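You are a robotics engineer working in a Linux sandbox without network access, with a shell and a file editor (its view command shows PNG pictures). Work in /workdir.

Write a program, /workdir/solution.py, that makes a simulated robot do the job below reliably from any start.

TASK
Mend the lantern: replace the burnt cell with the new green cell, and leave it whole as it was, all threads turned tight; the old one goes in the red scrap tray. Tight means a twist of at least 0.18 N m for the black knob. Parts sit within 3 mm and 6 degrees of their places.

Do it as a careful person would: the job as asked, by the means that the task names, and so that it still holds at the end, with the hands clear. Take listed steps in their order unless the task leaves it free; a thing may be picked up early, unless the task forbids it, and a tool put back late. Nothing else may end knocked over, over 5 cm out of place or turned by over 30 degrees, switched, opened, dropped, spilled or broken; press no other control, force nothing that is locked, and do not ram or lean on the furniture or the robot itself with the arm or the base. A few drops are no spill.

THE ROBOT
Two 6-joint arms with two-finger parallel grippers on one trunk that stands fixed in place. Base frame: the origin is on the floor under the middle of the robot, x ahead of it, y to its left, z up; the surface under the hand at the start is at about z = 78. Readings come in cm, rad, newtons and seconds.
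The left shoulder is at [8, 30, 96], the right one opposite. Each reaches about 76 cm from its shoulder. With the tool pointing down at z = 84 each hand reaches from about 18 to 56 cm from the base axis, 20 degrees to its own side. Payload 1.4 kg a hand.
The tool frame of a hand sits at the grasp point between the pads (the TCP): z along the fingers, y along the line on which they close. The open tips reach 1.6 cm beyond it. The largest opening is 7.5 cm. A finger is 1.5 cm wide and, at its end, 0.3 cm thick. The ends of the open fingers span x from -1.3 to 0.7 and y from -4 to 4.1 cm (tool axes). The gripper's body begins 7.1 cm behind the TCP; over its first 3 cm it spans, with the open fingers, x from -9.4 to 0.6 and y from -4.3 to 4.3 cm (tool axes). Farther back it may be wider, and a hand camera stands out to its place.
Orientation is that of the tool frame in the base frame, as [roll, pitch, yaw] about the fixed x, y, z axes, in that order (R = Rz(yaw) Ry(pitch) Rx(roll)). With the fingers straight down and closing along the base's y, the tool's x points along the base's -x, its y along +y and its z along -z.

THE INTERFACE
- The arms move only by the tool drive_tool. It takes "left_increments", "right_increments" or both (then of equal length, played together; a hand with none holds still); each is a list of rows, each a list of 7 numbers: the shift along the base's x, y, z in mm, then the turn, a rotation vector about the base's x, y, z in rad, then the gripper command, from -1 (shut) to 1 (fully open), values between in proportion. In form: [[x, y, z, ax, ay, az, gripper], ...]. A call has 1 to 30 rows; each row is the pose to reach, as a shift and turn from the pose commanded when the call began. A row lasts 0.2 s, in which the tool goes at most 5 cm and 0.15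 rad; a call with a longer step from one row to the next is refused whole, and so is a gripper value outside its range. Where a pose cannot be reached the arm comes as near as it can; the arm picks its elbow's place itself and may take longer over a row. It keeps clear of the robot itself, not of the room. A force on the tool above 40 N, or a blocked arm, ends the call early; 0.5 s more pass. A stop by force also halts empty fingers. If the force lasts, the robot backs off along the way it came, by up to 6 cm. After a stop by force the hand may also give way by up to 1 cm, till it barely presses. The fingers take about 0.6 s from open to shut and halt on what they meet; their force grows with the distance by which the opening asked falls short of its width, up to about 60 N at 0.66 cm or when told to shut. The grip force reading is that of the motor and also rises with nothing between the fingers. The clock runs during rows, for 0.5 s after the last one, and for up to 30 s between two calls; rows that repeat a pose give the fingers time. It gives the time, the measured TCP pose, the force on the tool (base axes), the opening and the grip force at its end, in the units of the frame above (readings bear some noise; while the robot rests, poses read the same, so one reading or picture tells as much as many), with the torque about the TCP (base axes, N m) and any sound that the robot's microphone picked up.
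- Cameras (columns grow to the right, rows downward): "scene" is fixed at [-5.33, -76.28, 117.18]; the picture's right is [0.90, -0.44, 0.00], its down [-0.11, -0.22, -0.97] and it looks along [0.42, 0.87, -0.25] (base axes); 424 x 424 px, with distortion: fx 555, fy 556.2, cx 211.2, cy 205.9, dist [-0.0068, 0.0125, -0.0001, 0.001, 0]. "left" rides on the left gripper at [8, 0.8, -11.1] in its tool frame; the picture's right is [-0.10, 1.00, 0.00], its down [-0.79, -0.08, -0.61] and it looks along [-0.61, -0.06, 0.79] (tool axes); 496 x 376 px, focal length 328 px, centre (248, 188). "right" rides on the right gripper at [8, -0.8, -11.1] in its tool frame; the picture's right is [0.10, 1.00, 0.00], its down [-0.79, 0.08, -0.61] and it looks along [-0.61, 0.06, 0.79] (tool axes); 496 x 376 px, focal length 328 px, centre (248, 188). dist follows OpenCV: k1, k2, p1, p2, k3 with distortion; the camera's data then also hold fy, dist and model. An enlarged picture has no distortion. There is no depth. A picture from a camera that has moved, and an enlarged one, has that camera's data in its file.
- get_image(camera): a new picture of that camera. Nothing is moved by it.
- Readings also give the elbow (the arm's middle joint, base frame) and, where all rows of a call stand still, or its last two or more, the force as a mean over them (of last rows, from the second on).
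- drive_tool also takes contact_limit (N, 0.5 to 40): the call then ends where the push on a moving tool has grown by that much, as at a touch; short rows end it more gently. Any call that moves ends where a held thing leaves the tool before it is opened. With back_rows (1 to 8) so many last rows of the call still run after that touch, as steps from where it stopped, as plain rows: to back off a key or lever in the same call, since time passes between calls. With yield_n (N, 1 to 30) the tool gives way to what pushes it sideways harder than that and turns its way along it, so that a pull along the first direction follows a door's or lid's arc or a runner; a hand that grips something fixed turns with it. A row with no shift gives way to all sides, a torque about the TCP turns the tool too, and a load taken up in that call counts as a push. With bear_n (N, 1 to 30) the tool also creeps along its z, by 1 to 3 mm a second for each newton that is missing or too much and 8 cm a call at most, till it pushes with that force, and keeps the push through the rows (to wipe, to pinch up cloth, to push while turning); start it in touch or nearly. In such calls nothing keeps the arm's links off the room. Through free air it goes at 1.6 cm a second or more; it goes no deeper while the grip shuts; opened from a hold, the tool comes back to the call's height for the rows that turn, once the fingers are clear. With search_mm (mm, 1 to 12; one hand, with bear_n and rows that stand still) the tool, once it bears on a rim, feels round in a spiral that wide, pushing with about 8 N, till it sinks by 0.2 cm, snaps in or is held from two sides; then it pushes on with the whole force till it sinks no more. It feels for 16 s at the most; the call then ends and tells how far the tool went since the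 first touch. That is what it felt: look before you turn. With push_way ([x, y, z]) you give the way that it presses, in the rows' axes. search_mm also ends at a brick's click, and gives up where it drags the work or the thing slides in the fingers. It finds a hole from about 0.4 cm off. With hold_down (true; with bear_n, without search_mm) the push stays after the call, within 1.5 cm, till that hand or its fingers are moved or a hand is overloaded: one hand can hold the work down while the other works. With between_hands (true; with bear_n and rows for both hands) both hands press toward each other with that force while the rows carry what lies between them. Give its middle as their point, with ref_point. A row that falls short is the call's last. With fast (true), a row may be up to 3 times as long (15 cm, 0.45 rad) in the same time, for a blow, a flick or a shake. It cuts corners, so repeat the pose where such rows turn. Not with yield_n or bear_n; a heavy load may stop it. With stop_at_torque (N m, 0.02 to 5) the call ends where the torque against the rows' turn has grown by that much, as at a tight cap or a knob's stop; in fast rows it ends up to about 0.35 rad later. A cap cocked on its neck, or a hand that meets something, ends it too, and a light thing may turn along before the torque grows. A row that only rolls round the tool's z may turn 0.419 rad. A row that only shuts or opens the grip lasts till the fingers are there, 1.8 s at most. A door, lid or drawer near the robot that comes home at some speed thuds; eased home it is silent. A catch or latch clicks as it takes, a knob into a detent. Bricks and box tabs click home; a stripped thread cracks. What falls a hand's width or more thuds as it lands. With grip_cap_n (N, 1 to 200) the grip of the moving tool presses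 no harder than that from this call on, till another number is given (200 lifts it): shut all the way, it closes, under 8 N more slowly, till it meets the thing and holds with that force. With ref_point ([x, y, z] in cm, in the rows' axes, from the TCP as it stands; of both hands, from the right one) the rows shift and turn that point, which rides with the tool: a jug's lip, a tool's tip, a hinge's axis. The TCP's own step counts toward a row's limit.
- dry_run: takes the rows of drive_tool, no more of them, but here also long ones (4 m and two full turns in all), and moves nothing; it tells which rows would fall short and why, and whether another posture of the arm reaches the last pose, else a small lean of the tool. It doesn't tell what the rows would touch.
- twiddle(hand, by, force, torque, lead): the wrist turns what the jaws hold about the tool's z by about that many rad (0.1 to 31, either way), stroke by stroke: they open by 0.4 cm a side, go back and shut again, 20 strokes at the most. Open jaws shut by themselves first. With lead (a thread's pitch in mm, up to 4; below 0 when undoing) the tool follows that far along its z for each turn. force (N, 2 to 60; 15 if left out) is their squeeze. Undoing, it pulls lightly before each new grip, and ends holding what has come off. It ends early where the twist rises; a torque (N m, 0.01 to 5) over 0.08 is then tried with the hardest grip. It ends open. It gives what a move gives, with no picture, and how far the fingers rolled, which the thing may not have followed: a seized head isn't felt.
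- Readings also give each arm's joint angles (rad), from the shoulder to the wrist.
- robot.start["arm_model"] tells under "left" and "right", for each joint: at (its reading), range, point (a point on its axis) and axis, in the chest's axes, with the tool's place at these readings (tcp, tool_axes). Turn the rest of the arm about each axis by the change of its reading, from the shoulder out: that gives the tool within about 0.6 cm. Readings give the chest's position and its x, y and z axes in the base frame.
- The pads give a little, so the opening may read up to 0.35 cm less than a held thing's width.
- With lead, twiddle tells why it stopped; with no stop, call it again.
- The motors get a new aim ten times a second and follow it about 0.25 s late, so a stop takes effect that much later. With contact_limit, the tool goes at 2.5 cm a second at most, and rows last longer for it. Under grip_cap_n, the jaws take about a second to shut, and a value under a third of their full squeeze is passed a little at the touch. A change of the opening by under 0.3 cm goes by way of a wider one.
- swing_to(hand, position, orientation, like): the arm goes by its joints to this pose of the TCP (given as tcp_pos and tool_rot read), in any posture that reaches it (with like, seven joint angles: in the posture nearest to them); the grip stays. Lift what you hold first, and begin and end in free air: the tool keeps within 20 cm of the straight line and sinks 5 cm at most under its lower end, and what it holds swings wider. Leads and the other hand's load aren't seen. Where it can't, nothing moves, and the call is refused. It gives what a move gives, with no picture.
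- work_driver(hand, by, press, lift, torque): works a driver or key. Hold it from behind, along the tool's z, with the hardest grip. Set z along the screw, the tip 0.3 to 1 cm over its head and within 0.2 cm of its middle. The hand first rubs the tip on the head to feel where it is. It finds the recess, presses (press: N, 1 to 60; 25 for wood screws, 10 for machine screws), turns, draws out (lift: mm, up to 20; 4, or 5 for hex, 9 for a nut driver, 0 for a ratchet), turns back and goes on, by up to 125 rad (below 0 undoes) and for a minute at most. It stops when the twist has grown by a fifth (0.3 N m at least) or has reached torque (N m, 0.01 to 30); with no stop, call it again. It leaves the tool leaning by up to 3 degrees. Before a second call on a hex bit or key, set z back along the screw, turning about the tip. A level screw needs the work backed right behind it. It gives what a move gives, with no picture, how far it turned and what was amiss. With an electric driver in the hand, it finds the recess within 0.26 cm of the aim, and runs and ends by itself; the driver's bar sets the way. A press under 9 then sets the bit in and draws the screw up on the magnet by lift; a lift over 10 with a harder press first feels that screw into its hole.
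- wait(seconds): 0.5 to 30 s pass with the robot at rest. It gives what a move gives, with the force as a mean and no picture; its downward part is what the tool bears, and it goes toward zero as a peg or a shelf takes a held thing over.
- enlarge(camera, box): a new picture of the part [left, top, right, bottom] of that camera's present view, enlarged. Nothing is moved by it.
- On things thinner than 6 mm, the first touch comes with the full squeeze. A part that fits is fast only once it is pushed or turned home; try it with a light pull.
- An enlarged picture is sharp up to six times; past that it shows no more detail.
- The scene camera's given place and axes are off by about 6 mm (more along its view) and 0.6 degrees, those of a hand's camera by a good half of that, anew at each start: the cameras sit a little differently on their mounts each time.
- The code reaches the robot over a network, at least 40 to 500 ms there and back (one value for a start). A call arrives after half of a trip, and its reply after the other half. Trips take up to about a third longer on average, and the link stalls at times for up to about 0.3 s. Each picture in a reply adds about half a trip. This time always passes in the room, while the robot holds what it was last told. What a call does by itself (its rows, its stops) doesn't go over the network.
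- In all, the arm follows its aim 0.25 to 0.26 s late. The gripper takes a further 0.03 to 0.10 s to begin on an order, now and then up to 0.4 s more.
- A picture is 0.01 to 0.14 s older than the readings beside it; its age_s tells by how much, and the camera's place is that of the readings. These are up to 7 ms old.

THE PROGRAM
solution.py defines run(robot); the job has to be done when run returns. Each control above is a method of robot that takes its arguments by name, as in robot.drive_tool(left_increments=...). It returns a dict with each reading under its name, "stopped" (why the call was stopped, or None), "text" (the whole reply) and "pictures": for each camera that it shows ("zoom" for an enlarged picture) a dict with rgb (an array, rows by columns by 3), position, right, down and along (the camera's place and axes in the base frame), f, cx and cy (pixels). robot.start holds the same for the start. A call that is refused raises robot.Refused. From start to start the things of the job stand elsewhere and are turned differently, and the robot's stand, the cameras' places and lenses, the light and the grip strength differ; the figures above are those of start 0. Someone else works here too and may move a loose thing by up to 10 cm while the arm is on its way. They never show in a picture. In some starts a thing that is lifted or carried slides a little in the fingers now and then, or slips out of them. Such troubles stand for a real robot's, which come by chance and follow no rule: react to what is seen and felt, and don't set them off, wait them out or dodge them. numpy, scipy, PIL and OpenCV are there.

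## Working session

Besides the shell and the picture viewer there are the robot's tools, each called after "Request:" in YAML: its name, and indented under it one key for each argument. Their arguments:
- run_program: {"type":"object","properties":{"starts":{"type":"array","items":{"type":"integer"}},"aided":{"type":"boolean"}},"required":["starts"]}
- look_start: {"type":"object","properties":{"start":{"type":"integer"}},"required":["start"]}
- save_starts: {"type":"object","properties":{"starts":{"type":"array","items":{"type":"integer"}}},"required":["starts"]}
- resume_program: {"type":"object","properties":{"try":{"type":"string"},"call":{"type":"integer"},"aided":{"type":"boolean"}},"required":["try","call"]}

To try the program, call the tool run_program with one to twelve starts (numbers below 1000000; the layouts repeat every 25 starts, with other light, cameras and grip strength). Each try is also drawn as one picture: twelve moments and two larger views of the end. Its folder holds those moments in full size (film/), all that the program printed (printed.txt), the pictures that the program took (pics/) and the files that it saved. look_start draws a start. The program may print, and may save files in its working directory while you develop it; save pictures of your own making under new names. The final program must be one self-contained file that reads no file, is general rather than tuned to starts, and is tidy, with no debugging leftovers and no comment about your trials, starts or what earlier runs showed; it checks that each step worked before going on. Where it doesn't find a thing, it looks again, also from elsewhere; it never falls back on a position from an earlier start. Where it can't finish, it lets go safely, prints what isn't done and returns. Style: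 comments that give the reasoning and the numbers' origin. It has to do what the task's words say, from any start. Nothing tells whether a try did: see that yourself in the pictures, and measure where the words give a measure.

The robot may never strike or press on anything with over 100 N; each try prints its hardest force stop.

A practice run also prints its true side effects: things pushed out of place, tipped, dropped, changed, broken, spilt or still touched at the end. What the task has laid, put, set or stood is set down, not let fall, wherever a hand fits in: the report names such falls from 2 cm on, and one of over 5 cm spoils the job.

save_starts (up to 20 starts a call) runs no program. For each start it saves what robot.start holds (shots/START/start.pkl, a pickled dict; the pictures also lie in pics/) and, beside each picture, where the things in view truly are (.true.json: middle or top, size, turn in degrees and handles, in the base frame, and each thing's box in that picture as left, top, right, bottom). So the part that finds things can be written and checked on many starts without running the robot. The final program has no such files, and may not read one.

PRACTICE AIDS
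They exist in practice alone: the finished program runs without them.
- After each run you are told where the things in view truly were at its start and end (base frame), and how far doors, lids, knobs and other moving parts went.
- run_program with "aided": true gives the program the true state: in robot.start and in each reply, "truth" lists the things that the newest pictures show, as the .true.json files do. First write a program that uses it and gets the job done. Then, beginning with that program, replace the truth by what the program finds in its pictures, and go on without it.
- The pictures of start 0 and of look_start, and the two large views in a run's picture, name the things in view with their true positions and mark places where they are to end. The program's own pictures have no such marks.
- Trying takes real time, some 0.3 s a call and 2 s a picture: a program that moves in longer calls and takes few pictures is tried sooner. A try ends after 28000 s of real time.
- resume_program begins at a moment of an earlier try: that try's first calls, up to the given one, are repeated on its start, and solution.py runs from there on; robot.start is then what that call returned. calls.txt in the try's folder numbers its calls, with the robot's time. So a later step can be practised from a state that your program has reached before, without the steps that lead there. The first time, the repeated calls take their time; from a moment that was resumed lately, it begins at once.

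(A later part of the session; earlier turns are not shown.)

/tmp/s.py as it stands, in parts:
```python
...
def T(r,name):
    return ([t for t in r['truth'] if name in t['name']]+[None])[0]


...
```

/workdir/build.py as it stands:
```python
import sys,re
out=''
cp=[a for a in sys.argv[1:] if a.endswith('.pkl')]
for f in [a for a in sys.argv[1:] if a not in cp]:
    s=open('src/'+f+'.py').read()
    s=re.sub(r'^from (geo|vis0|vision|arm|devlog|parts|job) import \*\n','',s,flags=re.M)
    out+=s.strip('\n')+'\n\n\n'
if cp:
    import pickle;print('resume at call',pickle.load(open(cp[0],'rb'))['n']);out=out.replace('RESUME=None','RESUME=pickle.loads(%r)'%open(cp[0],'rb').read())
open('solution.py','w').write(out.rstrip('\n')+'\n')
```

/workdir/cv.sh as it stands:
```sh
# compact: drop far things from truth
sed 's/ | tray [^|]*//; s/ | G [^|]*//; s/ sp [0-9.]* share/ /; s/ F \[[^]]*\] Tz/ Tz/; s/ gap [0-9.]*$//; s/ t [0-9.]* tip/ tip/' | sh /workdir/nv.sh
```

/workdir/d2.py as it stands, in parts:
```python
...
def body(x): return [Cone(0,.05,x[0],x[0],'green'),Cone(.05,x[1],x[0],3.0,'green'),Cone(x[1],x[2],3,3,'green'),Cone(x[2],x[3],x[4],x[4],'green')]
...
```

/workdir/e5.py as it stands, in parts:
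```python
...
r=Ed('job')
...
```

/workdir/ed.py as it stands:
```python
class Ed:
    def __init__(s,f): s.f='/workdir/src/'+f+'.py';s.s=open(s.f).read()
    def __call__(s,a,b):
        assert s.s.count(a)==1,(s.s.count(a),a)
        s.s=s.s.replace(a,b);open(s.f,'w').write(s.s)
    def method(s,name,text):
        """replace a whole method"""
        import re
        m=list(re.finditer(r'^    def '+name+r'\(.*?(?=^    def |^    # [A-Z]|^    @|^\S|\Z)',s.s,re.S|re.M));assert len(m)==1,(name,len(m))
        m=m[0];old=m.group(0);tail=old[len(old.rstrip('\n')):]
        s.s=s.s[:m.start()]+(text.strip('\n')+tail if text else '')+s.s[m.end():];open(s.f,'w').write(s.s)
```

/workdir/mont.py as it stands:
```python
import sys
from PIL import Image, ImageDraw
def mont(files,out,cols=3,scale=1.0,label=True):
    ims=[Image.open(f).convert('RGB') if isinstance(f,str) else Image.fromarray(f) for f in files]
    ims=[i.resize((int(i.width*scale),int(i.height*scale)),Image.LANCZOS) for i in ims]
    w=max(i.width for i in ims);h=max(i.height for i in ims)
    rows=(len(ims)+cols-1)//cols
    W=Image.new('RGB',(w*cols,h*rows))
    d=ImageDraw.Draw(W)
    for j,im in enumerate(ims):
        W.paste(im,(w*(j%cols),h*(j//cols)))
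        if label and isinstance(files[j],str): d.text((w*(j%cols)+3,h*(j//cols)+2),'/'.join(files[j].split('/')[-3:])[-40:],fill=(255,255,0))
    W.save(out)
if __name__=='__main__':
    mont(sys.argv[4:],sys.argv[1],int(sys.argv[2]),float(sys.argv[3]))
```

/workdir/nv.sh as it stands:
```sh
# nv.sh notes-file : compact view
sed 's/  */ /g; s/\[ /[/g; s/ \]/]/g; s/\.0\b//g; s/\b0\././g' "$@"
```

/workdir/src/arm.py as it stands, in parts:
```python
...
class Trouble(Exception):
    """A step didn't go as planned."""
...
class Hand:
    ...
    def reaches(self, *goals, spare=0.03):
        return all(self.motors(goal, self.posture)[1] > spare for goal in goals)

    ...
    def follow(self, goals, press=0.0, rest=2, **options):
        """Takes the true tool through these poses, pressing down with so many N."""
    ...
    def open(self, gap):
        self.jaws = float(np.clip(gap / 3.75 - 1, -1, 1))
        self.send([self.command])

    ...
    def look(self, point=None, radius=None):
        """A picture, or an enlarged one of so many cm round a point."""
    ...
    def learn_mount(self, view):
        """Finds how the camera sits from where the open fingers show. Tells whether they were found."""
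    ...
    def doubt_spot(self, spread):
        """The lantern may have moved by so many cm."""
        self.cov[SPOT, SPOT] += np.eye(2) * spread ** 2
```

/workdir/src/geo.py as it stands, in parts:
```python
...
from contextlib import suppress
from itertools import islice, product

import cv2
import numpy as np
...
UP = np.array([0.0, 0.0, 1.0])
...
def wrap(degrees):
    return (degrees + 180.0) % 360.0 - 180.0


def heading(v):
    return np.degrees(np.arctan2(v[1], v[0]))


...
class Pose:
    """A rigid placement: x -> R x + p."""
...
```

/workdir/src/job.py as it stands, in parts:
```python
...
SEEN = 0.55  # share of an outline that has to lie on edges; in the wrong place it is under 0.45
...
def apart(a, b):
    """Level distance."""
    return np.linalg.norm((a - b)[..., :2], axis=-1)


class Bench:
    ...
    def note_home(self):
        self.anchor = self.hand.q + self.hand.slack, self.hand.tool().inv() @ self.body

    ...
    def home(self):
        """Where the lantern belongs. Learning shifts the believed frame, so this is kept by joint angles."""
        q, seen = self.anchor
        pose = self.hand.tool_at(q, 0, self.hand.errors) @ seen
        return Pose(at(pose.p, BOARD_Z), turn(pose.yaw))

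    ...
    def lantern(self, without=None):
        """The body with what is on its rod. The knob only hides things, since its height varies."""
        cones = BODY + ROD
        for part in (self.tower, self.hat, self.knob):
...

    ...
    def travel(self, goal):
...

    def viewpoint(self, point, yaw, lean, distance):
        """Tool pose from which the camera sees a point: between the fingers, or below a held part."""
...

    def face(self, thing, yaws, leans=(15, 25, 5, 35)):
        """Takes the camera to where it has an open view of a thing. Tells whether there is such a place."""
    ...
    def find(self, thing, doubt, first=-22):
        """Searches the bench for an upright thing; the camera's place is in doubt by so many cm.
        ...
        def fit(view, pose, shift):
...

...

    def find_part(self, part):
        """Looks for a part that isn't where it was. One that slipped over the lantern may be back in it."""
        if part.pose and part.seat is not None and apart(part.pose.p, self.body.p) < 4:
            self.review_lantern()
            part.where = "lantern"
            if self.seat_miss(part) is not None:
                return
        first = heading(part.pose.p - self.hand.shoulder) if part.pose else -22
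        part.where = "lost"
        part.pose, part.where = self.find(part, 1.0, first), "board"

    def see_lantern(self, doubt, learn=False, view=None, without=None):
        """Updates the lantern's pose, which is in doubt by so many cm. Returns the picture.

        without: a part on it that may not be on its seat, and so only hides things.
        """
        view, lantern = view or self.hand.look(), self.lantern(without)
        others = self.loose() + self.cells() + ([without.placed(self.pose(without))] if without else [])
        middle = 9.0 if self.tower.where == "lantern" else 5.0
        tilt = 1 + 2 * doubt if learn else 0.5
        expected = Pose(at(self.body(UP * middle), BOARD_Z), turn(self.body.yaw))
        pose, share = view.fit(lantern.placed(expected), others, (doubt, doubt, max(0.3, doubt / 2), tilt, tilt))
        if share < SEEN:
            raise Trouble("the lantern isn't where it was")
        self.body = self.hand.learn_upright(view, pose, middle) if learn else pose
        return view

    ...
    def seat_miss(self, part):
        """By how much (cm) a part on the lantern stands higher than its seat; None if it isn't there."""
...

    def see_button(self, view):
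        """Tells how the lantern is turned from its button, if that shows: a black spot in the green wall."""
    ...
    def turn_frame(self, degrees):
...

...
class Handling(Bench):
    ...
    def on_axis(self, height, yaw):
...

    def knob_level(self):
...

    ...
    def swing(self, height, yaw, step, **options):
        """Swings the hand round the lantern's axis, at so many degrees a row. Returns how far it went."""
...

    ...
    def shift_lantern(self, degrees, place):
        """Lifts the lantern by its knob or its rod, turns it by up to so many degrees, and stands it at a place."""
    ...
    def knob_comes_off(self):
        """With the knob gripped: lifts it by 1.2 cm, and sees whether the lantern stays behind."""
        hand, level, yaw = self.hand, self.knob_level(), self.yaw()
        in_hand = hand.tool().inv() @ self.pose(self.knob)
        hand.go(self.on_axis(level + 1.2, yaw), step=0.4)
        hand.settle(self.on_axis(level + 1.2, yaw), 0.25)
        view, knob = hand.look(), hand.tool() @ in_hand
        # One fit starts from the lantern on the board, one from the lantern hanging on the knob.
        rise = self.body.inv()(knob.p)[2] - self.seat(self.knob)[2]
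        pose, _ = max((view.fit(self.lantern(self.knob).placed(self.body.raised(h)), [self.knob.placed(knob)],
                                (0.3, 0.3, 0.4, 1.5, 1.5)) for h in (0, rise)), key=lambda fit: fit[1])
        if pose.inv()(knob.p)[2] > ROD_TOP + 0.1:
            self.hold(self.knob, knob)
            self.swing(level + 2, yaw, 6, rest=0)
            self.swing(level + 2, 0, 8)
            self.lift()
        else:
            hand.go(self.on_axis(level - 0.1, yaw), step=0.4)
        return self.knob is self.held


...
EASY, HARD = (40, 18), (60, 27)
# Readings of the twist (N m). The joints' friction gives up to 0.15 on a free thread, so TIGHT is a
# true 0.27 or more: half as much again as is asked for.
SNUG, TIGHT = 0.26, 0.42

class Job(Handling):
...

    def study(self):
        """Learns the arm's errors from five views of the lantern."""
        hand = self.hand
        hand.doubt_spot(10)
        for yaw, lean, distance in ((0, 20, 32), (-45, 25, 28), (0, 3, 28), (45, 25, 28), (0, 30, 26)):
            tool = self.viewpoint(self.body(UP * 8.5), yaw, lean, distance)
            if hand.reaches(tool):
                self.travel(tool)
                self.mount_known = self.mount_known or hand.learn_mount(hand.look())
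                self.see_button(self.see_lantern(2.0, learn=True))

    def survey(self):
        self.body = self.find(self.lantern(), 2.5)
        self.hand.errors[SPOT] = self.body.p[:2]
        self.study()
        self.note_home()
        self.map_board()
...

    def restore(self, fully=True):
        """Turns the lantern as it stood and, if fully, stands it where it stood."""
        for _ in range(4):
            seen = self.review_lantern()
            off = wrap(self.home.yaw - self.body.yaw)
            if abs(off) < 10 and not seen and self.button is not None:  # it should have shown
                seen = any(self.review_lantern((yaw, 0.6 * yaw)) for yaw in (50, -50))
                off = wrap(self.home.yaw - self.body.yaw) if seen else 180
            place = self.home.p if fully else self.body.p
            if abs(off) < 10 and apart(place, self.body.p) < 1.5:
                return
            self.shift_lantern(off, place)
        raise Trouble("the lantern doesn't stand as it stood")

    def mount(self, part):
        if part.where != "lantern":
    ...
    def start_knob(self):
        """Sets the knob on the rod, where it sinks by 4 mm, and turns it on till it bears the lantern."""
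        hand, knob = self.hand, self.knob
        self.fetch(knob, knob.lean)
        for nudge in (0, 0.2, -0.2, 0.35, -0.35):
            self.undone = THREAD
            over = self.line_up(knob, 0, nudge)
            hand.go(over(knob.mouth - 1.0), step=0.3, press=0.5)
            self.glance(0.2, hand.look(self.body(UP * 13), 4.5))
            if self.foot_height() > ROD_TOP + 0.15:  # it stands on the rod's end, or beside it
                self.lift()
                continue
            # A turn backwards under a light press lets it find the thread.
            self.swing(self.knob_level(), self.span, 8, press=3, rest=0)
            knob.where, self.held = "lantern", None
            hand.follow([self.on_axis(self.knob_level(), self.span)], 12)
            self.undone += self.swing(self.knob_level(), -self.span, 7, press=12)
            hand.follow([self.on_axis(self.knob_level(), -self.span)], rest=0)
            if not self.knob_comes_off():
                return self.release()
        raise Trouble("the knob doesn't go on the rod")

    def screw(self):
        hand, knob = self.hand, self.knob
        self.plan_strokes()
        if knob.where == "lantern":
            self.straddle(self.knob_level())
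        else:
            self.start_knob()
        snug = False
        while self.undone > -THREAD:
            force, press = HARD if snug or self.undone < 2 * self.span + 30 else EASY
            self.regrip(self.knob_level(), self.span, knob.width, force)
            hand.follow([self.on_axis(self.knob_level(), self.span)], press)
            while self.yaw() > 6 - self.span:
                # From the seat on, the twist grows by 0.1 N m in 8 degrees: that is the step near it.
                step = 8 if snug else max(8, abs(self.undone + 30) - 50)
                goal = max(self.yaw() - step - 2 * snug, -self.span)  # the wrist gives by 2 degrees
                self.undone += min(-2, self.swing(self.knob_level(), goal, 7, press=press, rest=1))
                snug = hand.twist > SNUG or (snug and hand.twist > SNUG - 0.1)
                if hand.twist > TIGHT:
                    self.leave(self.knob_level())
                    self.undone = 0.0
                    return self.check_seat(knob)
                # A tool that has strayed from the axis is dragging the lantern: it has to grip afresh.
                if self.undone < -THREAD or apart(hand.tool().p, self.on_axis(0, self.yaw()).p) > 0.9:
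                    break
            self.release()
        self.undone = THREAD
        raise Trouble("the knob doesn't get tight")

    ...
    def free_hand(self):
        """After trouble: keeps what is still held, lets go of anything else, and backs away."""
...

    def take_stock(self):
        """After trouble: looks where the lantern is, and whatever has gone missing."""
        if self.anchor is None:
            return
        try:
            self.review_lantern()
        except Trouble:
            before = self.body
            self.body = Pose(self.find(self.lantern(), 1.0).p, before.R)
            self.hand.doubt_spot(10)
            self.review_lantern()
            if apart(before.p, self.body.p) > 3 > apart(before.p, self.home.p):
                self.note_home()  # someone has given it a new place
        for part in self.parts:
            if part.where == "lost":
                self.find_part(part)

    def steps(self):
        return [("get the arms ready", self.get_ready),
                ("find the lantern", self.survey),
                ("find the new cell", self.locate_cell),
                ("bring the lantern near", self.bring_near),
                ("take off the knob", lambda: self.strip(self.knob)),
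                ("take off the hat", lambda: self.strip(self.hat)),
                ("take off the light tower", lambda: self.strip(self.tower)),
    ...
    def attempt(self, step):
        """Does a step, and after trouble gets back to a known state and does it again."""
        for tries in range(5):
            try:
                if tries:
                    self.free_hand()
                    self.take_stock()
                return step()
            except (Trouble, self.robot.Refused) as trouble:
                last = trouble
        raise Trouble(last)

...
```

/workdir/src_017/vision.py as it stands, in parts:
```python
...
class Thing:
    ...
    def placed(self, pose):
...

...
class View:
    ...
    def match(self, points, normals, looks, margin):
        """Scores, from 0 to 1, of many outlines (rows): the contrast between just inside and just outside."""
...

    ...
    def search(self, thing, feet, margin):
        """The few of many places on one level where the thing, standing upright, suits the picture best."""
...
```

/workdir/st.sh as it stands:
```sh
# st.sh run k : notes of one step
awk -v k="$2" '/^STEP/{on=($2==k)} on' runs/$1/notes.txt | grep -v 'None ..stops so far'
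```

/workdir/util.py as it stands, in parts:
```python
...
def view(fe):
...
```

```bash
cd /workdir; sh st.sh 018_start57 10 | head -42 | cut -c1-190 | sh cv.sh; echo; sh st.sh 018_start69 6 | grep -A22 -B6 '!!' | cut -c1-190 | sh cv.sh
```

```text
STEP 10 put on the light tower call 285 t 524.6 real 920
 > fetch light tower 30
 < way_in (0, 30) light tower [37.38 12.4 78.96] [30, 36, 42, 48, 54] rise 2208
 > take light tower 0 30
 mv 287 tip [32.45 15.13 4.94] err [-.27 -.04 -.31] [.5 .2 -.3] P 0 Tz .01
 fit 288 light tower .92 foot [37.28 12.41 .08] tilt [-.1 -.1] moved [-.1 .01 -.08]
 = rel head -3 || gc 41.8 23.7 82.5 y-88 | gc 41.9 26.5 82.5 y-93 | T 38 12.9 82.1 y-106| H 47.4 44.5 79.9 y-59 | K 37.3 43.4 79.6 y-93 | bc 47.6 1.3 82.4 y143 | B
 mv 289 tip [36.05 13.15 2.25] err [.16 .04 .06] [-.1 -. -.] P 0 Tz -.01
 fit 290 light tower .95 foot [37.19 12.42 .13] tilt [. -.] moved [-.1 .01 .05]
 = rel head -3 || gc 41.8 23.7 82.5 y-88 | gc 41.9 26.5 82.5 y-93 | T 38 12.9 82.1 y-106| H 47.4 44.5 79.9 y-59 | K 37.3 43.4 79.6 y-93 | bc 47.6 1.3 82.4 y143 | B
 mv 291 tip [37.1 12.61 1.31] err [.18 .12 .08] [. -.2 .1] P 0 Tz -.04
 mv 292 tip [36.99 12.66 1.25] err [.06 .11 .01] [.1 -.1 .1] P 0 Tz .06
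 shut 20 5.92 18.9
 > lift
 mv 294 tip [34.31 14.03 5.31] err [.07 -.04 .05] [-.2 -.4 -.] P 0 Tz 0
 ## TROUBLE the light tower has left the fingers
 > free_hand
 mv 297 tip [30.03 16.42 9.44] err [.09 -.02 .13] [-.2 -.3 .1] P 0 Tz .04
 > take_stock
 mv 298 tip [29.87 27.07 14.09] err [-.23 .02 -.22] [.2 .1 -.3] P 0 Tz .04
 fit 299 lantern .85 foot [41.26 24.69 .13] tilt [-.5 .1] moved [.04 .07 .13]
 = rel head -3 || gc 41.8 23.7 82.5 y-88 | gc 41.9 26.5 82.5 y-93 | T 35.5 14.2 82.1 y-108| H 47.4 44.5 79.9 y-59 | K 37.3 43.4 79.6 y-93 | bc 47.6 1.3 82.4 y143
 < see_button True rise 2208
 > find_part light tower
 > find light tower 1 -29.5
 mv 300 tip [26.41 21.87 22.91] err [-.02 .09 -.09] [.4 .7 .2] P 0 Tz -.07
 fit 301 light tower .84 foot [35.06 13.76 -.04] tilt [-.7 -.5] moved [.37 .13 -.04]
 fit 301 light tower .41 foot [62.74 8.52 .01] tilt [.1 -.1] moved [.19 .5 .01]
 fit 301 light tower .61 foot [60.3 41.3 -.42] tilt [. -.2] moved [-.86 -.22 -.42]
 mv 302 tip [23.75 15.15 10.04] err [-.05 -.1 -.2] [. .3 -.2] P 0 Tz -.07
 fit 303 light tower .90 foot [34.94 13.76 -.05] tilt [-.5 -.3] moved [-.11 .01 -.]
 > fetch light tower 30
 < way_in (0, 30) light tower [34.94 13.76 78.75] [30, 36, 42, 48, 54] rise 2208
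 > take light tower 0 30
 mv 305 tip [30.18 16.38 5.01] err [-.07 -.04 -.04] [.2 . .] P 0 Tz .04
 fit 306 light tower .95 foot [34.73 13.77 .11] tilt [-.1 -.] moved [-.21 .01 .15]
 = rel head -3 || gc 41.8 23.7 82.5 y-88 | gc 41.9 26.5 82.5 y-93 | T 35.5 14.2 82.1 y-108| H 47.4 44.5 79.9 y-59 | K 37.3 43.4 79.6 y-93 | bc 47.6 1.3 82.4 y143
 mv 307 tip [33.21 14.57 2.23] err [-.12 -.04 .03] [-. .1 -.] P 0 Tz .05
 fit 308 light tower .91 foot [34.63 13.73 .14] tilt [.1 -.] moved [-.1 -.04 .03]
 = rel head -3 || gc 41.8 23.7 82.5 y-88 | gc 41.9 26.5 82.5 y-93 | T 35.5 14.2 82.1 y-108| H 47.4 44.5 79.9 y-59 | K 37.3 43.4 79.6 y-93 | bc 47.6 1.3 82.4 y143
 mv 309 tip [34.4 13.91 1.16] err [.06 .04 -.08] [-.1 -. .1] P 0 Tz -.01
 shut 20 5.92 19.6

 fit 201 lantern .86 foot [37.97 13.14 .2] tilt [-.2 -.1] moved [-.01 .05 .2]
 = rel head 9 || gc 48.5 22.1 82 y-157 | T 38.6 13.6 86.9 y-84| H 52.2 32.3 79.9 y-53 | K 38.7 -.4 79.6 y-138 | B 38.6 13.6 86.2 y-84
 mv 202 tip [37.63 13.26 6.12] err [.02 -.04 .02] [. .1 .] P 0 Tz .09
 shut 20 5.95 16.9
 > lift
 mv 204 tip [37.76 13.22 6.73] err [-.06 -. -.25] [.2 .3 -.] P 0 Tz .01
 !! 205 stopped in row 12 (left hand): the held thing left the tool; the commanded pose is now the measured one ['stopped in row 12 (left hand): the held thing left the tool; the commanded
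 ## TROUBLE the arm was stopped: stopped in row 12 (left hand): the held thing left the tool; the commanded pose is now the measured one
 > free_hand
 mv 208 tip [33.5 15.51 19.58] err [-.09 .01 -.58] [.1 .1 -.] P 0 Tz .03
 mv 209 tip [30.89 16.87 22.21] err [.05 -.02 -.36] [-.2 -.4 .] P 0 Tz -.04
 < find_command
 > take_stock
 mv 212 tip [27.83 19.47 14.22] err [-.01 .1 -.] [.3 .4 .] P 0 Tz .08
 fit 213 lantern .56 foot [38.11 12.98 .16] tilt [-.3 .3] moved [.12 -.12 .16]
 = rel head 9 || gc 48.5 22.1 82 y-157 | T 38.6 13.6 86.9 y-77| H 52.2 32.3 79.9 y-53 | K 38.7 -.4 79.6 y-138 | B 38.6 13.6 86.2 y-84
 < see_button True rise 2207
 > find_part light tower
 mv 214 tip [27.97 19.29 14.12] err [.01 .04 -.05] [. .1 .1] P 0 Tz -.03
 fit 215 lantern .59 foot [38.07 13.12 .14] tilt [-.3 .2] moved [-.06 .13 .14]
 = rel head 9 || gc 48.5 22.1 82 y-157 | T 38.6 13.6 86.9 y-77| H 52.2 32.3 79.9 y-53 | K 38.7 -.4 79.6 y-138 | B 38.6 13.6 86.2 y-84
 < see_button True rise 2207
 fit 216 lantern .90 foot [38.07 13.1 .1] tilt [-. .] moved [.05 -.03 .1]
 = rel head 9 || gc 48.5 22.1 82 y-157 | T 38.6 13.6 86.9 y-77| H 52.2 32.3 79.9 y-53 | K 38.7 -.4 79.6 y-138 | B 38.6 13.6 86.2 y-84
 fit 216 light tower .90 foot [38.06 13.09 4.8] tilt [-.1 .] moved [-.02 -.02 -.1]
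 < seat_miss -.10043331569589764 light tower rise 2207
 mv 217 tip [27.99 19.28 14.23] err [.07 -.01 .1] [-.1 -.2 -.] P 0 Tz -.02
 fit 218 lantern .87 foot [38.07 13.09 .11] tilt [-.8 .4] moved [-.1 .03 .11]
 = rel head 9 || gc 48.5 22.1 82 y-157 | T 38.6 13.6 86.9 y-77| H 52.2 32.3 79.9 y-53 | K 38.7 -.4 79.6 y-138 | B 38.6 13.6 86.2 y-84
```

```bash
cd /workdir; cat scr.py; for s in 61 63; do echo == $s; python3 scr.py 018_start$s 12 | tail -7 | cut -c1-330 | sh nv.sh; done
```

```text
"""compact table of strokes"""
import sys,re,subprocess
t=subprocess.run(['sh','st.sh',sys.argv[1],sys.argv[2]],capture_output=True,text=True).stdout.split('\n')
out=''
for l in t:
    l=re.sub(r' +',' ',l).replace('[ ','[').replace(' ]',']')
    if '> regrip' in l: out+='\n'+'z'+l.split()[2]+' '
    elif '= rel' in l:
        B=re.search(r'B ([\d.]+) ([-\d.]+) ([\d.]+) y(-?\d+)( t\S+)?',l);K=re.search(r'K [\d.]+ [-\d.]+ ([\d.]+) y(-?\d+)',l)
        out+=f"B{B.groups('') if B else ''} K{K.groups() if K else ''} ".replace("'",'').replace(', )',')').replace(', ',' ')
    elif ' mv ' in l:
        m=re.search(r'mv (\d+).*err \[(.*?)\] \[(.*?)\] P (\S+) F \[(.*?)\] Tz (\S+) gap (\S+)',l)
        if float(m[4])>1: e=[float(x) for x in m[2].split()];out+=f"|{m[1]} P{m[4]} e{e[0]:.1f},{e[1]:.1f},{e[2]:.1f} T{m[6]} "
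    elif 'TROUBLE' in l or '!!' in l or 'line_up' in l or 'comes_off' in l: out+='\n'+l.strip()[:150]+'\n'
print(re.sub(r'\b0\.','.',out))
== 61
z14.4 B(37.3 15.2 86.2 -2) K(93.8 -42) |439 P18 e-.1,-,-.2 T-.05 |441 P18 e-.1,,-.4 T0.09 
z14.3 B(37.3 15.3 86.2 -2) K(93.8 118) |449 P18 e-.1,-.1,-.2 T0.04 |451 P18 e-.1,-.1,-.3 T0.09 
z14.3 B(37.3 15.3 86.2 -3) K(93.7 -81) |459 P18 e0,.1,-.3 T-.07 |461 P18 e-,-.1,-.5 T0.1 
z14.2 B(37.2 15.3 86.2 -3) K(93.6 80) |469 P18 e0,.1,-.3 T-.05 |471 P18 e-,-.1,-.4 T0.11 
z14.2 B(37.2 15.3 86.2 -3) K(93.6 -119) |479 P18 e-.1,-.1,-.1 T-.05 |481 P18 e-,-.1,-.2 T0.06 
z14.1 B(37.2 15.4 86.2 -4) K(93.5 42) |489 P18 e-,-.1,-.3 T0.01 |491 P18 e-,-,-.4 T0.09 
z14 B(37.1 15.4 86.2 -4) K(93.5 -158) |498 P27 e-.1,.2,-.4 T0 |499 P27 e-.1,-.1,-.5 T0.12 |500 P27 e-.1,-.1,-.5 T0.13 |501 P27 e-.1,-.1,-.5 T0.19 |502 P27 e-,-.1,-.5 T0.2 |503 P27 e-,-.1,-.6 T0.25 |504 P27 e-,-.1,-.5 T0.32 |505 P27 e-,-.1,-.5 T0.33 |506 P27 e0,-.2,-.5 T0.43 B(37.1 15.4 86.2 -7) K(93.4 7) 
== 63
z14.3 B(36.4 11.5 86.2 -10) K(93.8 55) |432 P18 e-.1,-.1,.1 T-.02 |433 P18 e0.1,.1,.1 T0.07 
z14.3 B(36.4 11.5 86.2 -10) K(93.7 -114) |440 P18 e0,-.1, T0 |441 P18 e0.1,.1,- T0.05 
z14.2 B(36.4 11.5 86.2 -11) K(93.7 76) |448 P18 e0,.1, T0.03 |449 P18 e0.2,.1,.1 T0.06 
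z14.2 B(36.4 11.5 86.2 -11) K(93.6 -94) |456 P18 e0,, T0.01 |457 P18 e0.2,,- T0.06 
z14.1 B(36.4 11.5 86.2 -11) K(93.6 97) |463 P18 e0,-.1,.1 T0.01 |464 P18 e0.2,.1,.1 T0.06 
z14.1 B(36.4 11.5 86.2 -11) K(93.5 -73) |472 P18 e0,-,-.1 T0.02 |473 P18 e0.2,.1,-.2 T0.07 
z14 B(36.4 11.5 86.2 -12) K(93.5 118) |481 P27 e-,.1,-.3 T-.03 |482 P27 e0.2,-.1,-.3 T0.13 |483 P27 e0.2,-.1,-.2 T0.13 |484 P27 e0.2,-.1,-.2 T0.16 |485 P27 e0.2,-.1,-.3 T0.2 |486 P27 e0.2,-,-.2 T0.26 |487 P27 e0.2,-.1,-.3 T0.29 |488 P27 e0.2,.1,-.2 T0.27 |489 P27 e-.1,,-.3 T0.31 |490 P27 e-.1,.1,-.2 T0.32 |491 P27 e-.2,-
```

```bash
cd /workdir; for s in 61 63; do echo == $s; for k in 1 3 5 7 9; do echo "[$k] $(sh st.sh 018_start$s $k | grep -E '= rel|see_button|see_wells|> shift|TROUBLE' | sed 's/|| .*| B [^y]*/ /; s/ rise.*//; s/| tray.*//; s/= rel *\(\[[^]]*\]\)* *head/h/; s/< see_button/b/' | cut -c1-50 | sh nv.sh | uniq| head -24 | tr '\n' ';')"; done; done;  python3 scr.py 018_start63 12 | tail -1 | cut -c300-900 | sh nv.sh
```

```text
== 61
[1]  h -0 y-90 ; b True ; h 1 y-90 ; b False ; h 1 y-90 ; b True ; h 1 y-90 ; b True ; h 1 y-90 ; b True ;
[3]  > shift_lantern 0 [38. 14. 78.8]; h 1 y-90 ; b True ; h 1 y-90 ; b False ; h 1 y-90 ; b True ; h 1 y-90 ; b True ; h 1 y-90 ; b True ;
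[5]  h 2 y-85 ; b True ; h 6 y-85 ;
[7]  h 7 y-85 ; b True ; h 6 y-85 ; < see_wells 264; > shift_lantern -118.4 [37.52 14.32 78.98]; h 6 y-85 ; h -113 y157 ; b False ; h -113 y157 ; < see_wells 272; h -105 y157 ;
[9]  h -105 y157 ; b False ; > shift_lantern 104.9 [36.74 14.72 78.82]; h -105 y157 ; h 0 y-98 ; b True ;
== 63
[1]  h -0 y-90 ; b True ; h -2 y-90 ; b False ; h -2 y-90 ; b True ; h -2 y-90 ; b True ; h -3 y-90 ; b True ;
[3] 
[5]  h -2 y-85 ; b True ; h 4 y-85 ;
[7]  h 4 y-85 ; b True ; h 4 y-85 ; < see_wells 268; > shift_lantern -127.1 [36.57 9.75 78.88]; h 4 y-85 ; h -123 y149 ; b False ; h -123 y149 ; < see_wells 268; h -123 y149 ;
[9]  h -123 y148 ; b False ; > shift_lantern 121.6 [36.09 9.82 78.84]; h -123 y148 ; h -2 y-90 ; b True ;
.1,.1,-.2 T0.32 |491 P27 e-.2,-.1, T0.44 B(36.6 11.9 86.2 -22) K(93.4 -49) 
```

```bash
cd /workdir; for s in 54 55 57 61 63 65 66 68 69 70 71; do echo "$s $(sh st.sh 018_start$s 12 | awk '/> line_up/{on=1} /> regrip/{n++} on&&n<2' | grep -E '= rel|mv .* P [1-9]|comes_off' | sed 's/^ *= rel *\(\[[^]]*\]\)* *head.*| K [^ ]* [^ ]* \([^|]*\)|.* B [^y]*\(y[-0-9]*\).*/\1K\2B\3/; s/^ *= rel *\(\[[^]]*\]\)* *head.*| K [^ ]* [^ ]* \([^|]*\)|.*/\1K\2/; s/^ *mv .* P \([0-9]*\) .*Tz \([^ ]*\).*/P\1 T\2/; s/< knob_comes_off//; s/rise.*//' | tail -6 | cut -c1-60 | sh nv.sh | tr '\n' ';') END $(python3 scr.py 018_start$s 12 | tail -1 | sed 's/|.*|//' | cut -c1-140)"; done
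```

```text
54 P12 T-.13;P12 T0.07; False ;K94 y154 By-3;P18 T0.06;P18 T0.08; END z14.0 B(39 30.1 86.2 -8) K(93.4 -27) 496 P27 e-.4,.2,-.5 T0.45 B(38.6 29.9 86.2 -16) K(93.4 -71) 
55 P12 T-.19;P12 T0.07; False ;K94 y-160 By-13;P18 T0.02;P18 T0.09; END z14.0 B(37.4 18.4 86.2 -25) K(93.4 1) 541 P27 e-.5,.5,-.6 T0.45 B(36.7 18.4 86.2 -37) K(93.4 -23) 
57 P12 T-.2;P12 T0.09; False ;K94 y147 By-12;P18 T-.02;P18 T0.07; END z14.0 B(41.6 26 86.2 -15) K(93.5 80) 480 P27 e-.1,-.1,-.5 T0.47 B(41.6 26 86.2 -18) K(93.4 -77) 
61 P12 T-.18;P12 T0.08; False ;K94 y-161 By-1;P18 T-.06;P18 T0.09; END z14.0 B(37.1 15.4 86.2 -4) K(93.5 -158) 506 P27 e0.0,-.2,-.5 T0.43 B(37.1 15.4 86.2 -7) K(93.4 7) 
63 P12 T-.13;P12 T0.07; False ;K94 y-177 By-9;P18 T-.08;P18 T0.08; END z14.0 B(36.4 11.5 86.2 -12) K(93.5 118) 491 P27 e-.2,-.1,.0 T0.44 B(36.6 11.9 86.2 -22) K(93.4 -49) 
65 P12 T-.09;P12 T0.09; False ;K94 y178 By-11;P18 T0.01;P18 T0.07; END z14.0 B(38.7 30.9 86.2 -14) K(93.5 108) 524 P27 e0.0,-.2,-.5 T0.48 B(38.6 31.2 86.2 -22) K(93.4 -54) 
66 P12 T-.21;P12 T0.14; False ;K94 y-163 By-26;P18 T-.12;P18 T0.15; END z14.0 B(35.2 11.5 86.2 -42) K(93.4 -2) 508 P27 e-.2,.3,-.4 T0.45 B(35.1 11.5 86.2 -44) K(93.4 -9) 
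68 P12 T-.17;P12 T0.1; False ;K94 y-175 By-11;P18 T0.07;P18 T0.05; END z14.0 B(38.2 24.3 86.2 -25) K(93.4 -52) 507 P27 e-.1,.3,-.6 T0.53 B(38.2 24.3 86.2 -26) K(93.4 -55) 
69 P12 T-.15;P12 T0.1; False ;K94 y145 By-6;P18 T-.03;P18 T0.08; END z14.0 B(35.7 15 86.2 -36) K(93.4 -85) 528 P27 e-.1,.6,-.8 T0.44 B(35.7 15 86.2 -37) K(93.4 -92) 
70 P12 T-.19;P12 T0.05; False ;K94 y-158 By-24;P18 T0;P18 T0.07; END z14.0 B(37 23.2 86.2 -27) K(93.5 130) 522 P27 e-.0,-.3,-.8 T0.43 B(37 23.4 86.2 -31) K(93.4 -28) 
71 P12 T-.2;P12 T0.08; False ;K94 y-155 By-22;P18 T0.04;P18 T0.07; END z14.0 B(36.1 17.7 86.2 -25) K(93.5 55) 527 P27 e-.2,-.1,-.6 T0.49 B(36.1 17.7 86.2 -28) K(93.4 -41) 
```

```bash
cd /workdir; cat > tight.py <<'E'
"""degrees past the seat, from the logged truth"""
import sys,re,glob
for d in sorted(glob.glob(f'runs/{sys.argv[1]}_start*')):
    L=open(d+'/notes.txt').read().split('\n');i=[k for k,l in enumerate(L) if l.startswith('STEP') and ' screw ' in l]
    if not i: continue
    rel=[];T=[]
    for l in L[i[0]+1:]:
        if l.startswith('STEP'): break
        K=re.search(r'K [\d.]+ [-\d.]+ ([\d.]+) y(-?\d+)',l);B=re.search(r'B [\d.]+ [-\d.]+ [\d.]+ y(-?\d+)',l)
        if B: b=int(B[1])
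        if K and '= rel' in l: rel.append((float(K[1]),int(K[2])-b))
        m=re.search(r' P 27 .*Tz (\S+)',l)
        if m: T.append(float(m[1]))
    on=[r for r in rel if r[0]<94.3]
    if on: print(d[-8:],'placed',on[0],'end',on[-1],'past',(on[0][1]-on[-1][1]+180)%360-180,'T',T[-5:])
E
python3 tight.py 018; python3 slips.py 018 | cut -c1-200 | head -30
```

```text
_start54 placed (79.6, -29) end (93.4, -55) past 26 T [0.23, 0.27, 0.33, 0.36, 0.45]
_start55 placed (79.6, 10) end (93.4, 14) past -4 T [0.33, -0.02, 0.29, 0.33, 0.45]
_start57 placed (79.6, 0) end (93.4, -59) past 59 T [0.26, 0.24, 0.37, 0.37, 0.47]
_start61 placed (79.6, 68) end (93.4, 14) past 54 T [0.2, 0.25, 0.32, 0.33, 0.43]
_start63 placed (79.6, -24) end (93.4, -27) past 3 T [0.29, 0.27, 0.31, 0.32, 0.44]
_start65 placed (79.6, 21) end (93.4, -32) past 53 T [0.23, 0.3, 0.34, 0.41, 0.48]
_start66 placed (79.6, 19) end (93.4, 35) past -16 T [0.28, 0.36, 0.31, -0.04, 0.45]
_start68 placed (79.6, 39) end (93.4, -29) past 68 T [0.34, 0.42, 0.32, 0.09, 0.53]
_start69 placed (79.6, -48) end (93.4, -55) past 7 T [0.27, 0.32, 0.34, -0.05, 0.44]
_start70 placed (79.6, 11) end (93.4, 3) past 8 T [0.24, 0.26, 0.37, 0.4, 0.43]
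_start71 placed (79.6, 34) end (93.4, -13) past 47 T [0.23, 0.28, 0.31, 0.4, 0.49]
018_start54 
018_start55 burnt d0.28 p-0Traceback (most recent call last):
  File "/workdir/slips.py", line 8, in <module>
    if l.startswith('  > take'): name=l.split()[2];last=None
                                      ~~~~~~~~~^^^
IndexError: list index out of range
```

```bash
cd /workdir; sed -i 's/on=\[r for r in rel if r\[0\]<94.3\]/on=[r for r in rel if 93<r[0]<94.3]/' tight.py; sed -i "s/l.startswith('  > take')/l.startswith('  > take ')/" slips.py; python3 tight.py 018 | sh nv.sh; python3 slips.py 018 | cut -c1-200 | head -30; for s in 69 66; do python3 scr.py 018_start$s 12 | tail -2 | cut -c1-700 | sh nv.sh; done
```

```text
_start54 placed (94, -26) end (93.4, -55) past 29 T [.23, .27, .33, .36, .45]
_start55 placed (94, -147) end (93.4, 14) past -161 T [.33, -.02, .29, .33, .45]
_start57 placed (94, -32) end (93.4, -59) past 27 T [.26, .24, .37, .37, .47]
_start61 placed (94, 37) end (93.4, 14) past 23 T [.2, .25, .32, .33, .43]
_start63 placed (94, -1) end (93.4, -27) past 26 T [.29, .27, .31, .32, .44]
_start65 placed (94, -4) end (93.4, -32) past 28 T [.23, .3, .34, .41, .48]
_start66 placed (94, -137) end (93.4, 35) past -172 T [.28, .36, .31, -.04, .45]
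_start68 placed (94, 2) end (93.4, -29) past 31 T [.34, .42, .32, .09, .53]
_start69 placed (94, -32) end (93.4, -55) past 23 T [.27, .32, .34, -.05, .44]
_start70 placed (94, -134) end (93.4, 3) past -137 T [.24, .26, .37, .4, .43]
_start71 placed (94, 14) end (93.4, -13) past 27 T [.23, .28, .31, .4, .49]
018_start54 
018_start55 burnt d0.28 p-0
018_start57 
018_start59 
018_start61 
018_start63 new d0.23 p6
018_start65 None d0.30 p0
018_start66 
018_start68 
018_start69 light LEFT
018_start70 new d0.00 p-3
018_start71 
z14 B(36.6 14.8 86.2 -19) K(93.4 -34) |513 P27 e0.1,.2,-.6 T0 |514 P27 e-.1,.6,-.9 T0.17 |515 P27 e-.1,.6,-.9 T0.15 |516 P27 e-.2,.5,-.9 T0.22 |517 P27 e-.4,.6,-.9 T0.23 |518 P27 e-.6,.5,-.9 T0.27 |519 P27 e-.7,.5,-.9 T0.32 |520 P27 e-1,.5,-.9 T0.34 
z14 B(35.7 15 86.2 -36) K(93.4 -85) |527 P27 e-,.4,-.6 T-.05 |528 P27 e-.1,.6,-.8 T0.44 B(35.7 15 86.2 -37) K(93.4 -92) 
z14 B(34.9 11 86.2 -31) K(93.5 -163) |491 P27 e-,.3,-.5 T0.02 |492 P27 e-.1,-.1,-.7 T0.14 |493 P27 e0,-,-.7 T0.12 |494 P27 e0,-,-.7 T0.19 |495 P27 e-,-,-.7 T0.21 |496 P27 e-,,-.7 T0.27 |497 P27 e-.1,-,-.7 T0.28 |498 P27 e-.1,-.1,-.7 T0.36 |499 P27 e-.2,,-.7 T0.31 
z14 B(35.2 11.5 86.2 -42) K(93.4 -2) |507 P27 e-.1,.2,-.8 T-.04 |508 P27 e-.2,.3,-.4 T0.45 B(35.1 11.5 86.2 -44) K(93.4 -9) 
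```

```bash
cd /workdir; cat > e6.py <<'E'
from ed import Ed
r=Ed('job')
r('''            # A turn backwards under a light press lets it find the thread.
            self.swing(self.knob_level(), self.span, 8, press=3, rest=0)
            knob.where, self.held = "lantern", None
            hand.follow([self.on_axis(self.knob_level(), self.span)], 12)
''','''            knob.where, self.held = "lantern", None
            hand.follow([self.on_axis(self.knob_level(), 0)], 12)
''')
r('''        pose, share = view.fit(lantern.placed(expected), others, (doubt, doubt, max(0.3, doubt / 2), tilt, tilt))
        if share < SEEN:
            raise Trouble("the lantern isn't where it was")
''','''        spread = np.array([doubt, doubt, max(0.3, doubt / 2), tilt, tilt])
        pose, share = view.fit(lantern.placed(expected), others, spread)
        if share < 0.75 and doubt > 0.5:  # a wide fit can catch on the leaflet's drawings behind it
            pose, share = max((pose, share), view.fit(lantern.placed(expected), others, spread / 3), key=itemgetter(1))
        if share < SEEN:
            raise Trouble("the lantern isn't where it was")
''')
r("for h in (0, rise)), key=lambda fit: fit[1])","for h in (0, rise)), key=itemgetter(1))")
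r.method('study','''
    def study(self):
        """Learns the arm's errors from five views of the lantern; three will do."""
        hand, views = self.hand, 0
        hand.doubt_spot(10)
        for yaw, lean, distance in ((0, 20, 32), (-45, 25, 28), (0, 3, 28), (45, 25, 28), (0, 30, 26)):
            tool = self.viewpoint(self.body(UP * 8.5), yaw, lean, distance)
            if hand.reaches(tool):
                self.travel(tool)
                self.mount_known = self.mount_known or hand.learn_mount(hand.look())
                with suppress(Trouble):
                    self.see_button(self.see_lantern(2.0, learn=True))
                    views += 1
        if views < 3:
            raise Trouble("the lantern doesn't show well enough")
''')
r.method('review_lantern','''
    def review_lantern(self, yaws=(0, 25, -25), without=None):
        """Steps back for a full view of the lantern. Tells whether its button showed."""
        self.face(self.lantern(), yaws)
        self.hand.doubt_spot(1.0)
        return self.see_button(self.see_lantern(1.0, learn=True, without=without))
''')
r('''                self.review_lantern()
            miss = self.seat_miss(part)''','''                self.review_lantern((25, -25, 0), part)
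            miss = self.seat_miss(part)''')
r.method('find_part','''
    def find_part(self, part):
        first = heading(part.pose.p - self.hand.shoulder) if part.pose else -22
        part.pose, part.where = self.find(part, 1.0, first), "board"
''')
r.method('take_stock','''
    def take_stock(self):
        """After trouble: looks where the lantern is, and whatever has gone missing."""
        lost = [part for part in self.parts if part.where == "lost"]
        # A part that slipped over the lantern may have dropped back into it.
        back = next((part for part in lost if part.pose and part.seat is not None
                     and apart(part.pose.p, self.body.p) < 4), None)
        if back:
            back.where = "lantern"
        try:
            self.review_lantern(without=back)
        except Trouble:
            before = self.body
            self.body = Pose(self.find(self.lantern(), 1.0).p, before.R)
            self.hand.doubt_spot(10)
            self.review_lantern()
            if apart(before.p, self.body.p) > 3 > apart(before.p, self.home.p):
                self.note_home()  # someone has given it a new place
        if back and self.seat_miss(back) is None:
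            back.where = "lost"
        for part in lost:
            if part.where == "lost":
                self.find_part(part)
''')
r('''                    self.free_hand()
                    self.take_stock()
''','''                    self.free_hand()
                    if self.anchor:
                        self.take_stock()
''')
r.method('restore','''
    def restore(self, fully=True):
        """Turns the lantern as it stood and, if fully, stands it where it stood."""
        for _ in range(5):
            seen = self.review_lantern() or self.button is None
            if abs(wrap(self.home.yaw - self.body.yaw)) < 10 and not seen:
                # The button should have shown. If it isn't to a side either, a third of a turn is tried.
                if not any(self.review_lantern((yaw, 0.6 * yaw)) for yaw in (50, -50)):
                    self.turn_frame(-120)
            off, place = wrap(self.home.yaw - self.body.yaw), self.home.p if fully else self.body.p
            if abs(off) < 10 and apart(place, self.body.p) < 1.5:
                return
            self.shift_lantern(off, place)
        raise Trouble("the lantern doesn't stand as it stood")
''')
r('''        snug = False
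        while''','''        snug, firm = False, 0
        while''')
r('''                if hand.twist > TIGHT:
''','''                firm += hand.twist > FIRM
                if hand.twist > TIGHT or firm > 12:  # after so many steps, it is the body that gives way
''')
r('''# Readings of the twist (N m). The joints' friction gives up to 0.15 on a free thread, so TIGHT is a
# true 0.27 or more: half as much again as is asked for.
SNUG, TIGHT = 0.26, 0.42''','''# Readings of the twist (N m). The joints' friction gives up to 0.15 on a free thread, so FIRM is a
# true 0.2 or more, and TIGHT 0.27: half as much again as is asked for.
SNUG, FIRM, TIGHT = 0.26, 0.35, 0.42''')
r=Ed('geo')
r('from itertools import islice, product\n','from itertools import islice, product\nfrom operator import itemgetter\n')
E
python3 e6.py; python3 build.py geo vision parts arm job dev; cat showfit.py util.py; python3 - <<'E'
import re,glob,numpy as np
sh={}
for f in glob.glob('/workdir/runs/018_start*/notes.txt'):
    for l in open(f):
        m=re.match(r' +fit \d+ (.*?) sp (\S+) share (\S+)',l)
        if m and float(m[2])!=.8: sh.setdefault((m[1],round(float(m[2]),2)),[]).append(float(m[3]))
for k,v in sorted(sh.items()): print(k,len(v),np.percentile(v,[0,3,10,50]).round(2),sum(x<.7 for x in v))
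E
```

```text
"""python3 showfit.py scale cols run:call ... : draws last fit at these calls"""
from util import *
from vision import *
import cv2
def fits(run):
    return [e for e in logs(run) if e['kind']=='fit']
def things(e,key='found'):
    return [Thing(e['name'],[Cone(*c) for c in e['cones']],Pose(*e[key]))]+[Thing(n,[Cone(*c) for c in cs],Pose(*p)) for n,cs,p in e['others']]
if __name__=='__main__':
    sc,cols=float(sys.argv[1]),int(sys.argv[2]);ims=[]
    for a in sys.argv[3:]:
        run,n=a.split(':');run='runs/'+run;n=int(n)
        L=looks(run);v=view(L[n]);F=[e for e in fits(run) if e['n']==n]
        if F: v.pose=Pose(*F[-1]['view'])
        im=draw(v,things(F[-1]) if F else [],sc)
        cv2.putText(im,a,(5,15),0,.5,(255,255,0));ims.append(im)
    h,w=max(i.shape[0] for i in ims),max(i.shape[1] for i in ims)
    W=np.zeros((h*-(-len(ims)//cols),w*cols,3),np.uint8)
    for k,im in enumerate(ims): W[k//cols*h:k//cols*h+im.shape[0],k%cols*w:k%cols*w+im.shape[1]]=im
    Image.fromarray(W).save('m.png')
import sys,json,glob,pickle,numpy as np
sys.path.insert(0,'/workdir/src')
from PIL import Image
from mont import mont
np.set_printoptions(precision=2,suppress=True,linewidth=200)
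def load(f):
    p=json.load(open(f[:-4]+'.json'));p['rgb']=np.array(Image.open(f).convert('RGB'));return p
def logs(d):
    out=[]
    with open(d+'/log.pkl','rb') as f:
        while True:
            try: out.append(pickle.load(f))
            except EOFError: return out
def looks(d,side='left'):
    """(file, log entry) of each picture the program took"""
    fs=sorted((f for f in glob.glob(d+'/pics/*.png') if not f.split('/')[-1].startswith('000')),key=lambda f:int(f.split('/')[-1].split('_')[0]))
    L=[e for e in logs(d) if e['kind']=='look']
    assert len(fs)==len(L),(len(fs),len(L))
    return {e['n']:(f,e) for f,e in zip(fs,L)}
def view(fe):
    import cv2
    from vision import View,Pose
    f,e=fe;v=View(load(f));v.pose=Pose(*e['pose']);tool=Pose(*e['tool']);g=e['r'][e['side']+'_finger_gap']/2
    for side in (-1, 1):
        o=np.array([(0.8, g - 0.15, 1.8), (-1, g - 0.15, 1.6), (0.8, g + 0.4, 1.8), (0.9, g - 0.2, -6), (0.9, g + 3.2, -6), (-9, g - 0.2, -6)])
        cv2.fillConvexPoly(v.covered, cv2.convexHull(v.project(tool(o*[1, side, 1])).round().astype(np.int32)), 1)
    cv2.fillConvexPoly(v.covered, cv2.convexHull(v.project(tool([(x, y, -6) for x in (0.9, -9.4) for y in (-7, 7)])).round().astype(np.int32)), 1)
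    v.tool=tool;return v
def draw(v,things,scale=1,circles=()):
    import cv2
    im=cv2.resize(np.clip(v.rgb*1.2,0,255).astype(np.uint8),None,fx=scale,fy=scale,interpolation=cv2.INTER_CUBIC)
    for t in things:
        if not any(c.look for c in t.cones): continue
        lk,uv,ways,_=pix(v,t,[o for o in things if o is not t])
        if not len(uv): continue
        off,st=v.edges(uv,ways,lk,2.5)
        for u,g in zip(uv,(np.abs(off)<1.3)&(st>.07)): cv2.circle(im,tuple(((u+.5)*scale-.5).round().astype(int).tolist()),1,(255,255,0) if g else (255,0,0),-1)
    for pose,r,z in circles:
        a=np.linspace(0,6.283,48)
        for u in v.project(pose(np.c_[r*np.cos(a),r*np.sin(a),0*a+z])): cv2.circle(im,tuple(((u+.5)*scale-.5).round().astype(int).tolist()),1,(255,0,255),-1)
    return im

def pix(v,t,others=()):
    p,n,lk=v.outline(t,others,True);w=(n@v.pose.R)[:,:2];f=np.linalg.norm(w,axis=1)
    return lk,v.project(p),w/f[:,None],v.f[0]/((p-v.pose.p)@v.pose.axis)/f
('burnt cell', 0.2) 22 [0.61 0.65 0.7  0.76] 2
('burnt cell', 0.7) 22 [0.62 0.63 0.66 0.8 ] 5
('hat', 0.07) 11 [0.81 0.83 0.88 0.94] 0
('hat', 0.2) 44 [0.73 0.75 0.76 0.84] 0
('hat', 0.3) 11 [0.83 0.83 0.83 0.87] 0
('hat', 0.5) 11 [0.88 0.89 0.9  0.92] 0
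('hat', 0.7) 44 [0.73 0.75 0.76 0.84] 0
('hat', 1.0) 11 [0.81 0.83 0.87 0.93] 0
('knob', 0.07) 11 [0.73 0.74 0.76 0.98] 0
('knob', 0.2) 44 [0.55 0.7  0.86 1.  ] 2
('knob', 0.3) 11 [0.96 0.97 0.98 0.98] 0
('knob', 0.5) 11 [0.94 0.95 0.98 1.  ] 0
('knob', 0.7) 44 [0.54 0.56 0.77 1.  ] 4
('knob', 1.0) 11 [0.98 0.98 0.98 0.98] 0
('lantern', 0.1) 44 [0.   0.21 0.75 0.86] 2
('lantern', 0.2) 33 [0.73 0.73 0.74 0.81] 0
('lantern', 0.25) 44 [0.75 0.79 0.8  0.88] 0
('lantern', 0.3) 111 [0.76 0.8  0.82 0.89] 0
('lantern', 0.6) 394 [0.77 0.81 0.85 0.92] 0
('lantern', 1.0) 326 [0.56 0.8  0.83 0.9 ] 2
('lantern', 2.0) 116 [0.43 0.46 0.84 0.93] 6
('lantern', 2.5) 16 [0.88 0.89 0.9  0.94] 0
('light tower', 0.07) 12 [0.86 0.86 0.86 0.89] 0
('light tower', 0.2) 44 [0.83 0.91 0.92 1.  ] 0
('light tower', 0.3) 12 [0.9  0.9  0.91 0.93] 0
('light tower', 0.5) 11 [0.91 0.91 0.91 0.94] 0
('light tower', 0.7) 44 [0.74 0.89 0.92 1.  ] 0
('light tower', 1.0) 13 [0.9  0.91 0.92 0.94] 0
('new cell', 0.07) 11 [0.67 0.69 0.74 0.79] 1
('new cell', 0.2) 26 [0.65 0.66 0.72 0.84] 2
('new cell', 0.3) 13 [0.77 0.78 0.81 0.85] 0
('new cell', 0.5) 2 [0.77 0.77 0.78 0.8 ] 0
('new cell', 0.7) 26 [0.67 0.68 0.74 0.84] 2
('new cell', 1.0) 31 [0.04 0.08 0.12 0.84] 6
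```

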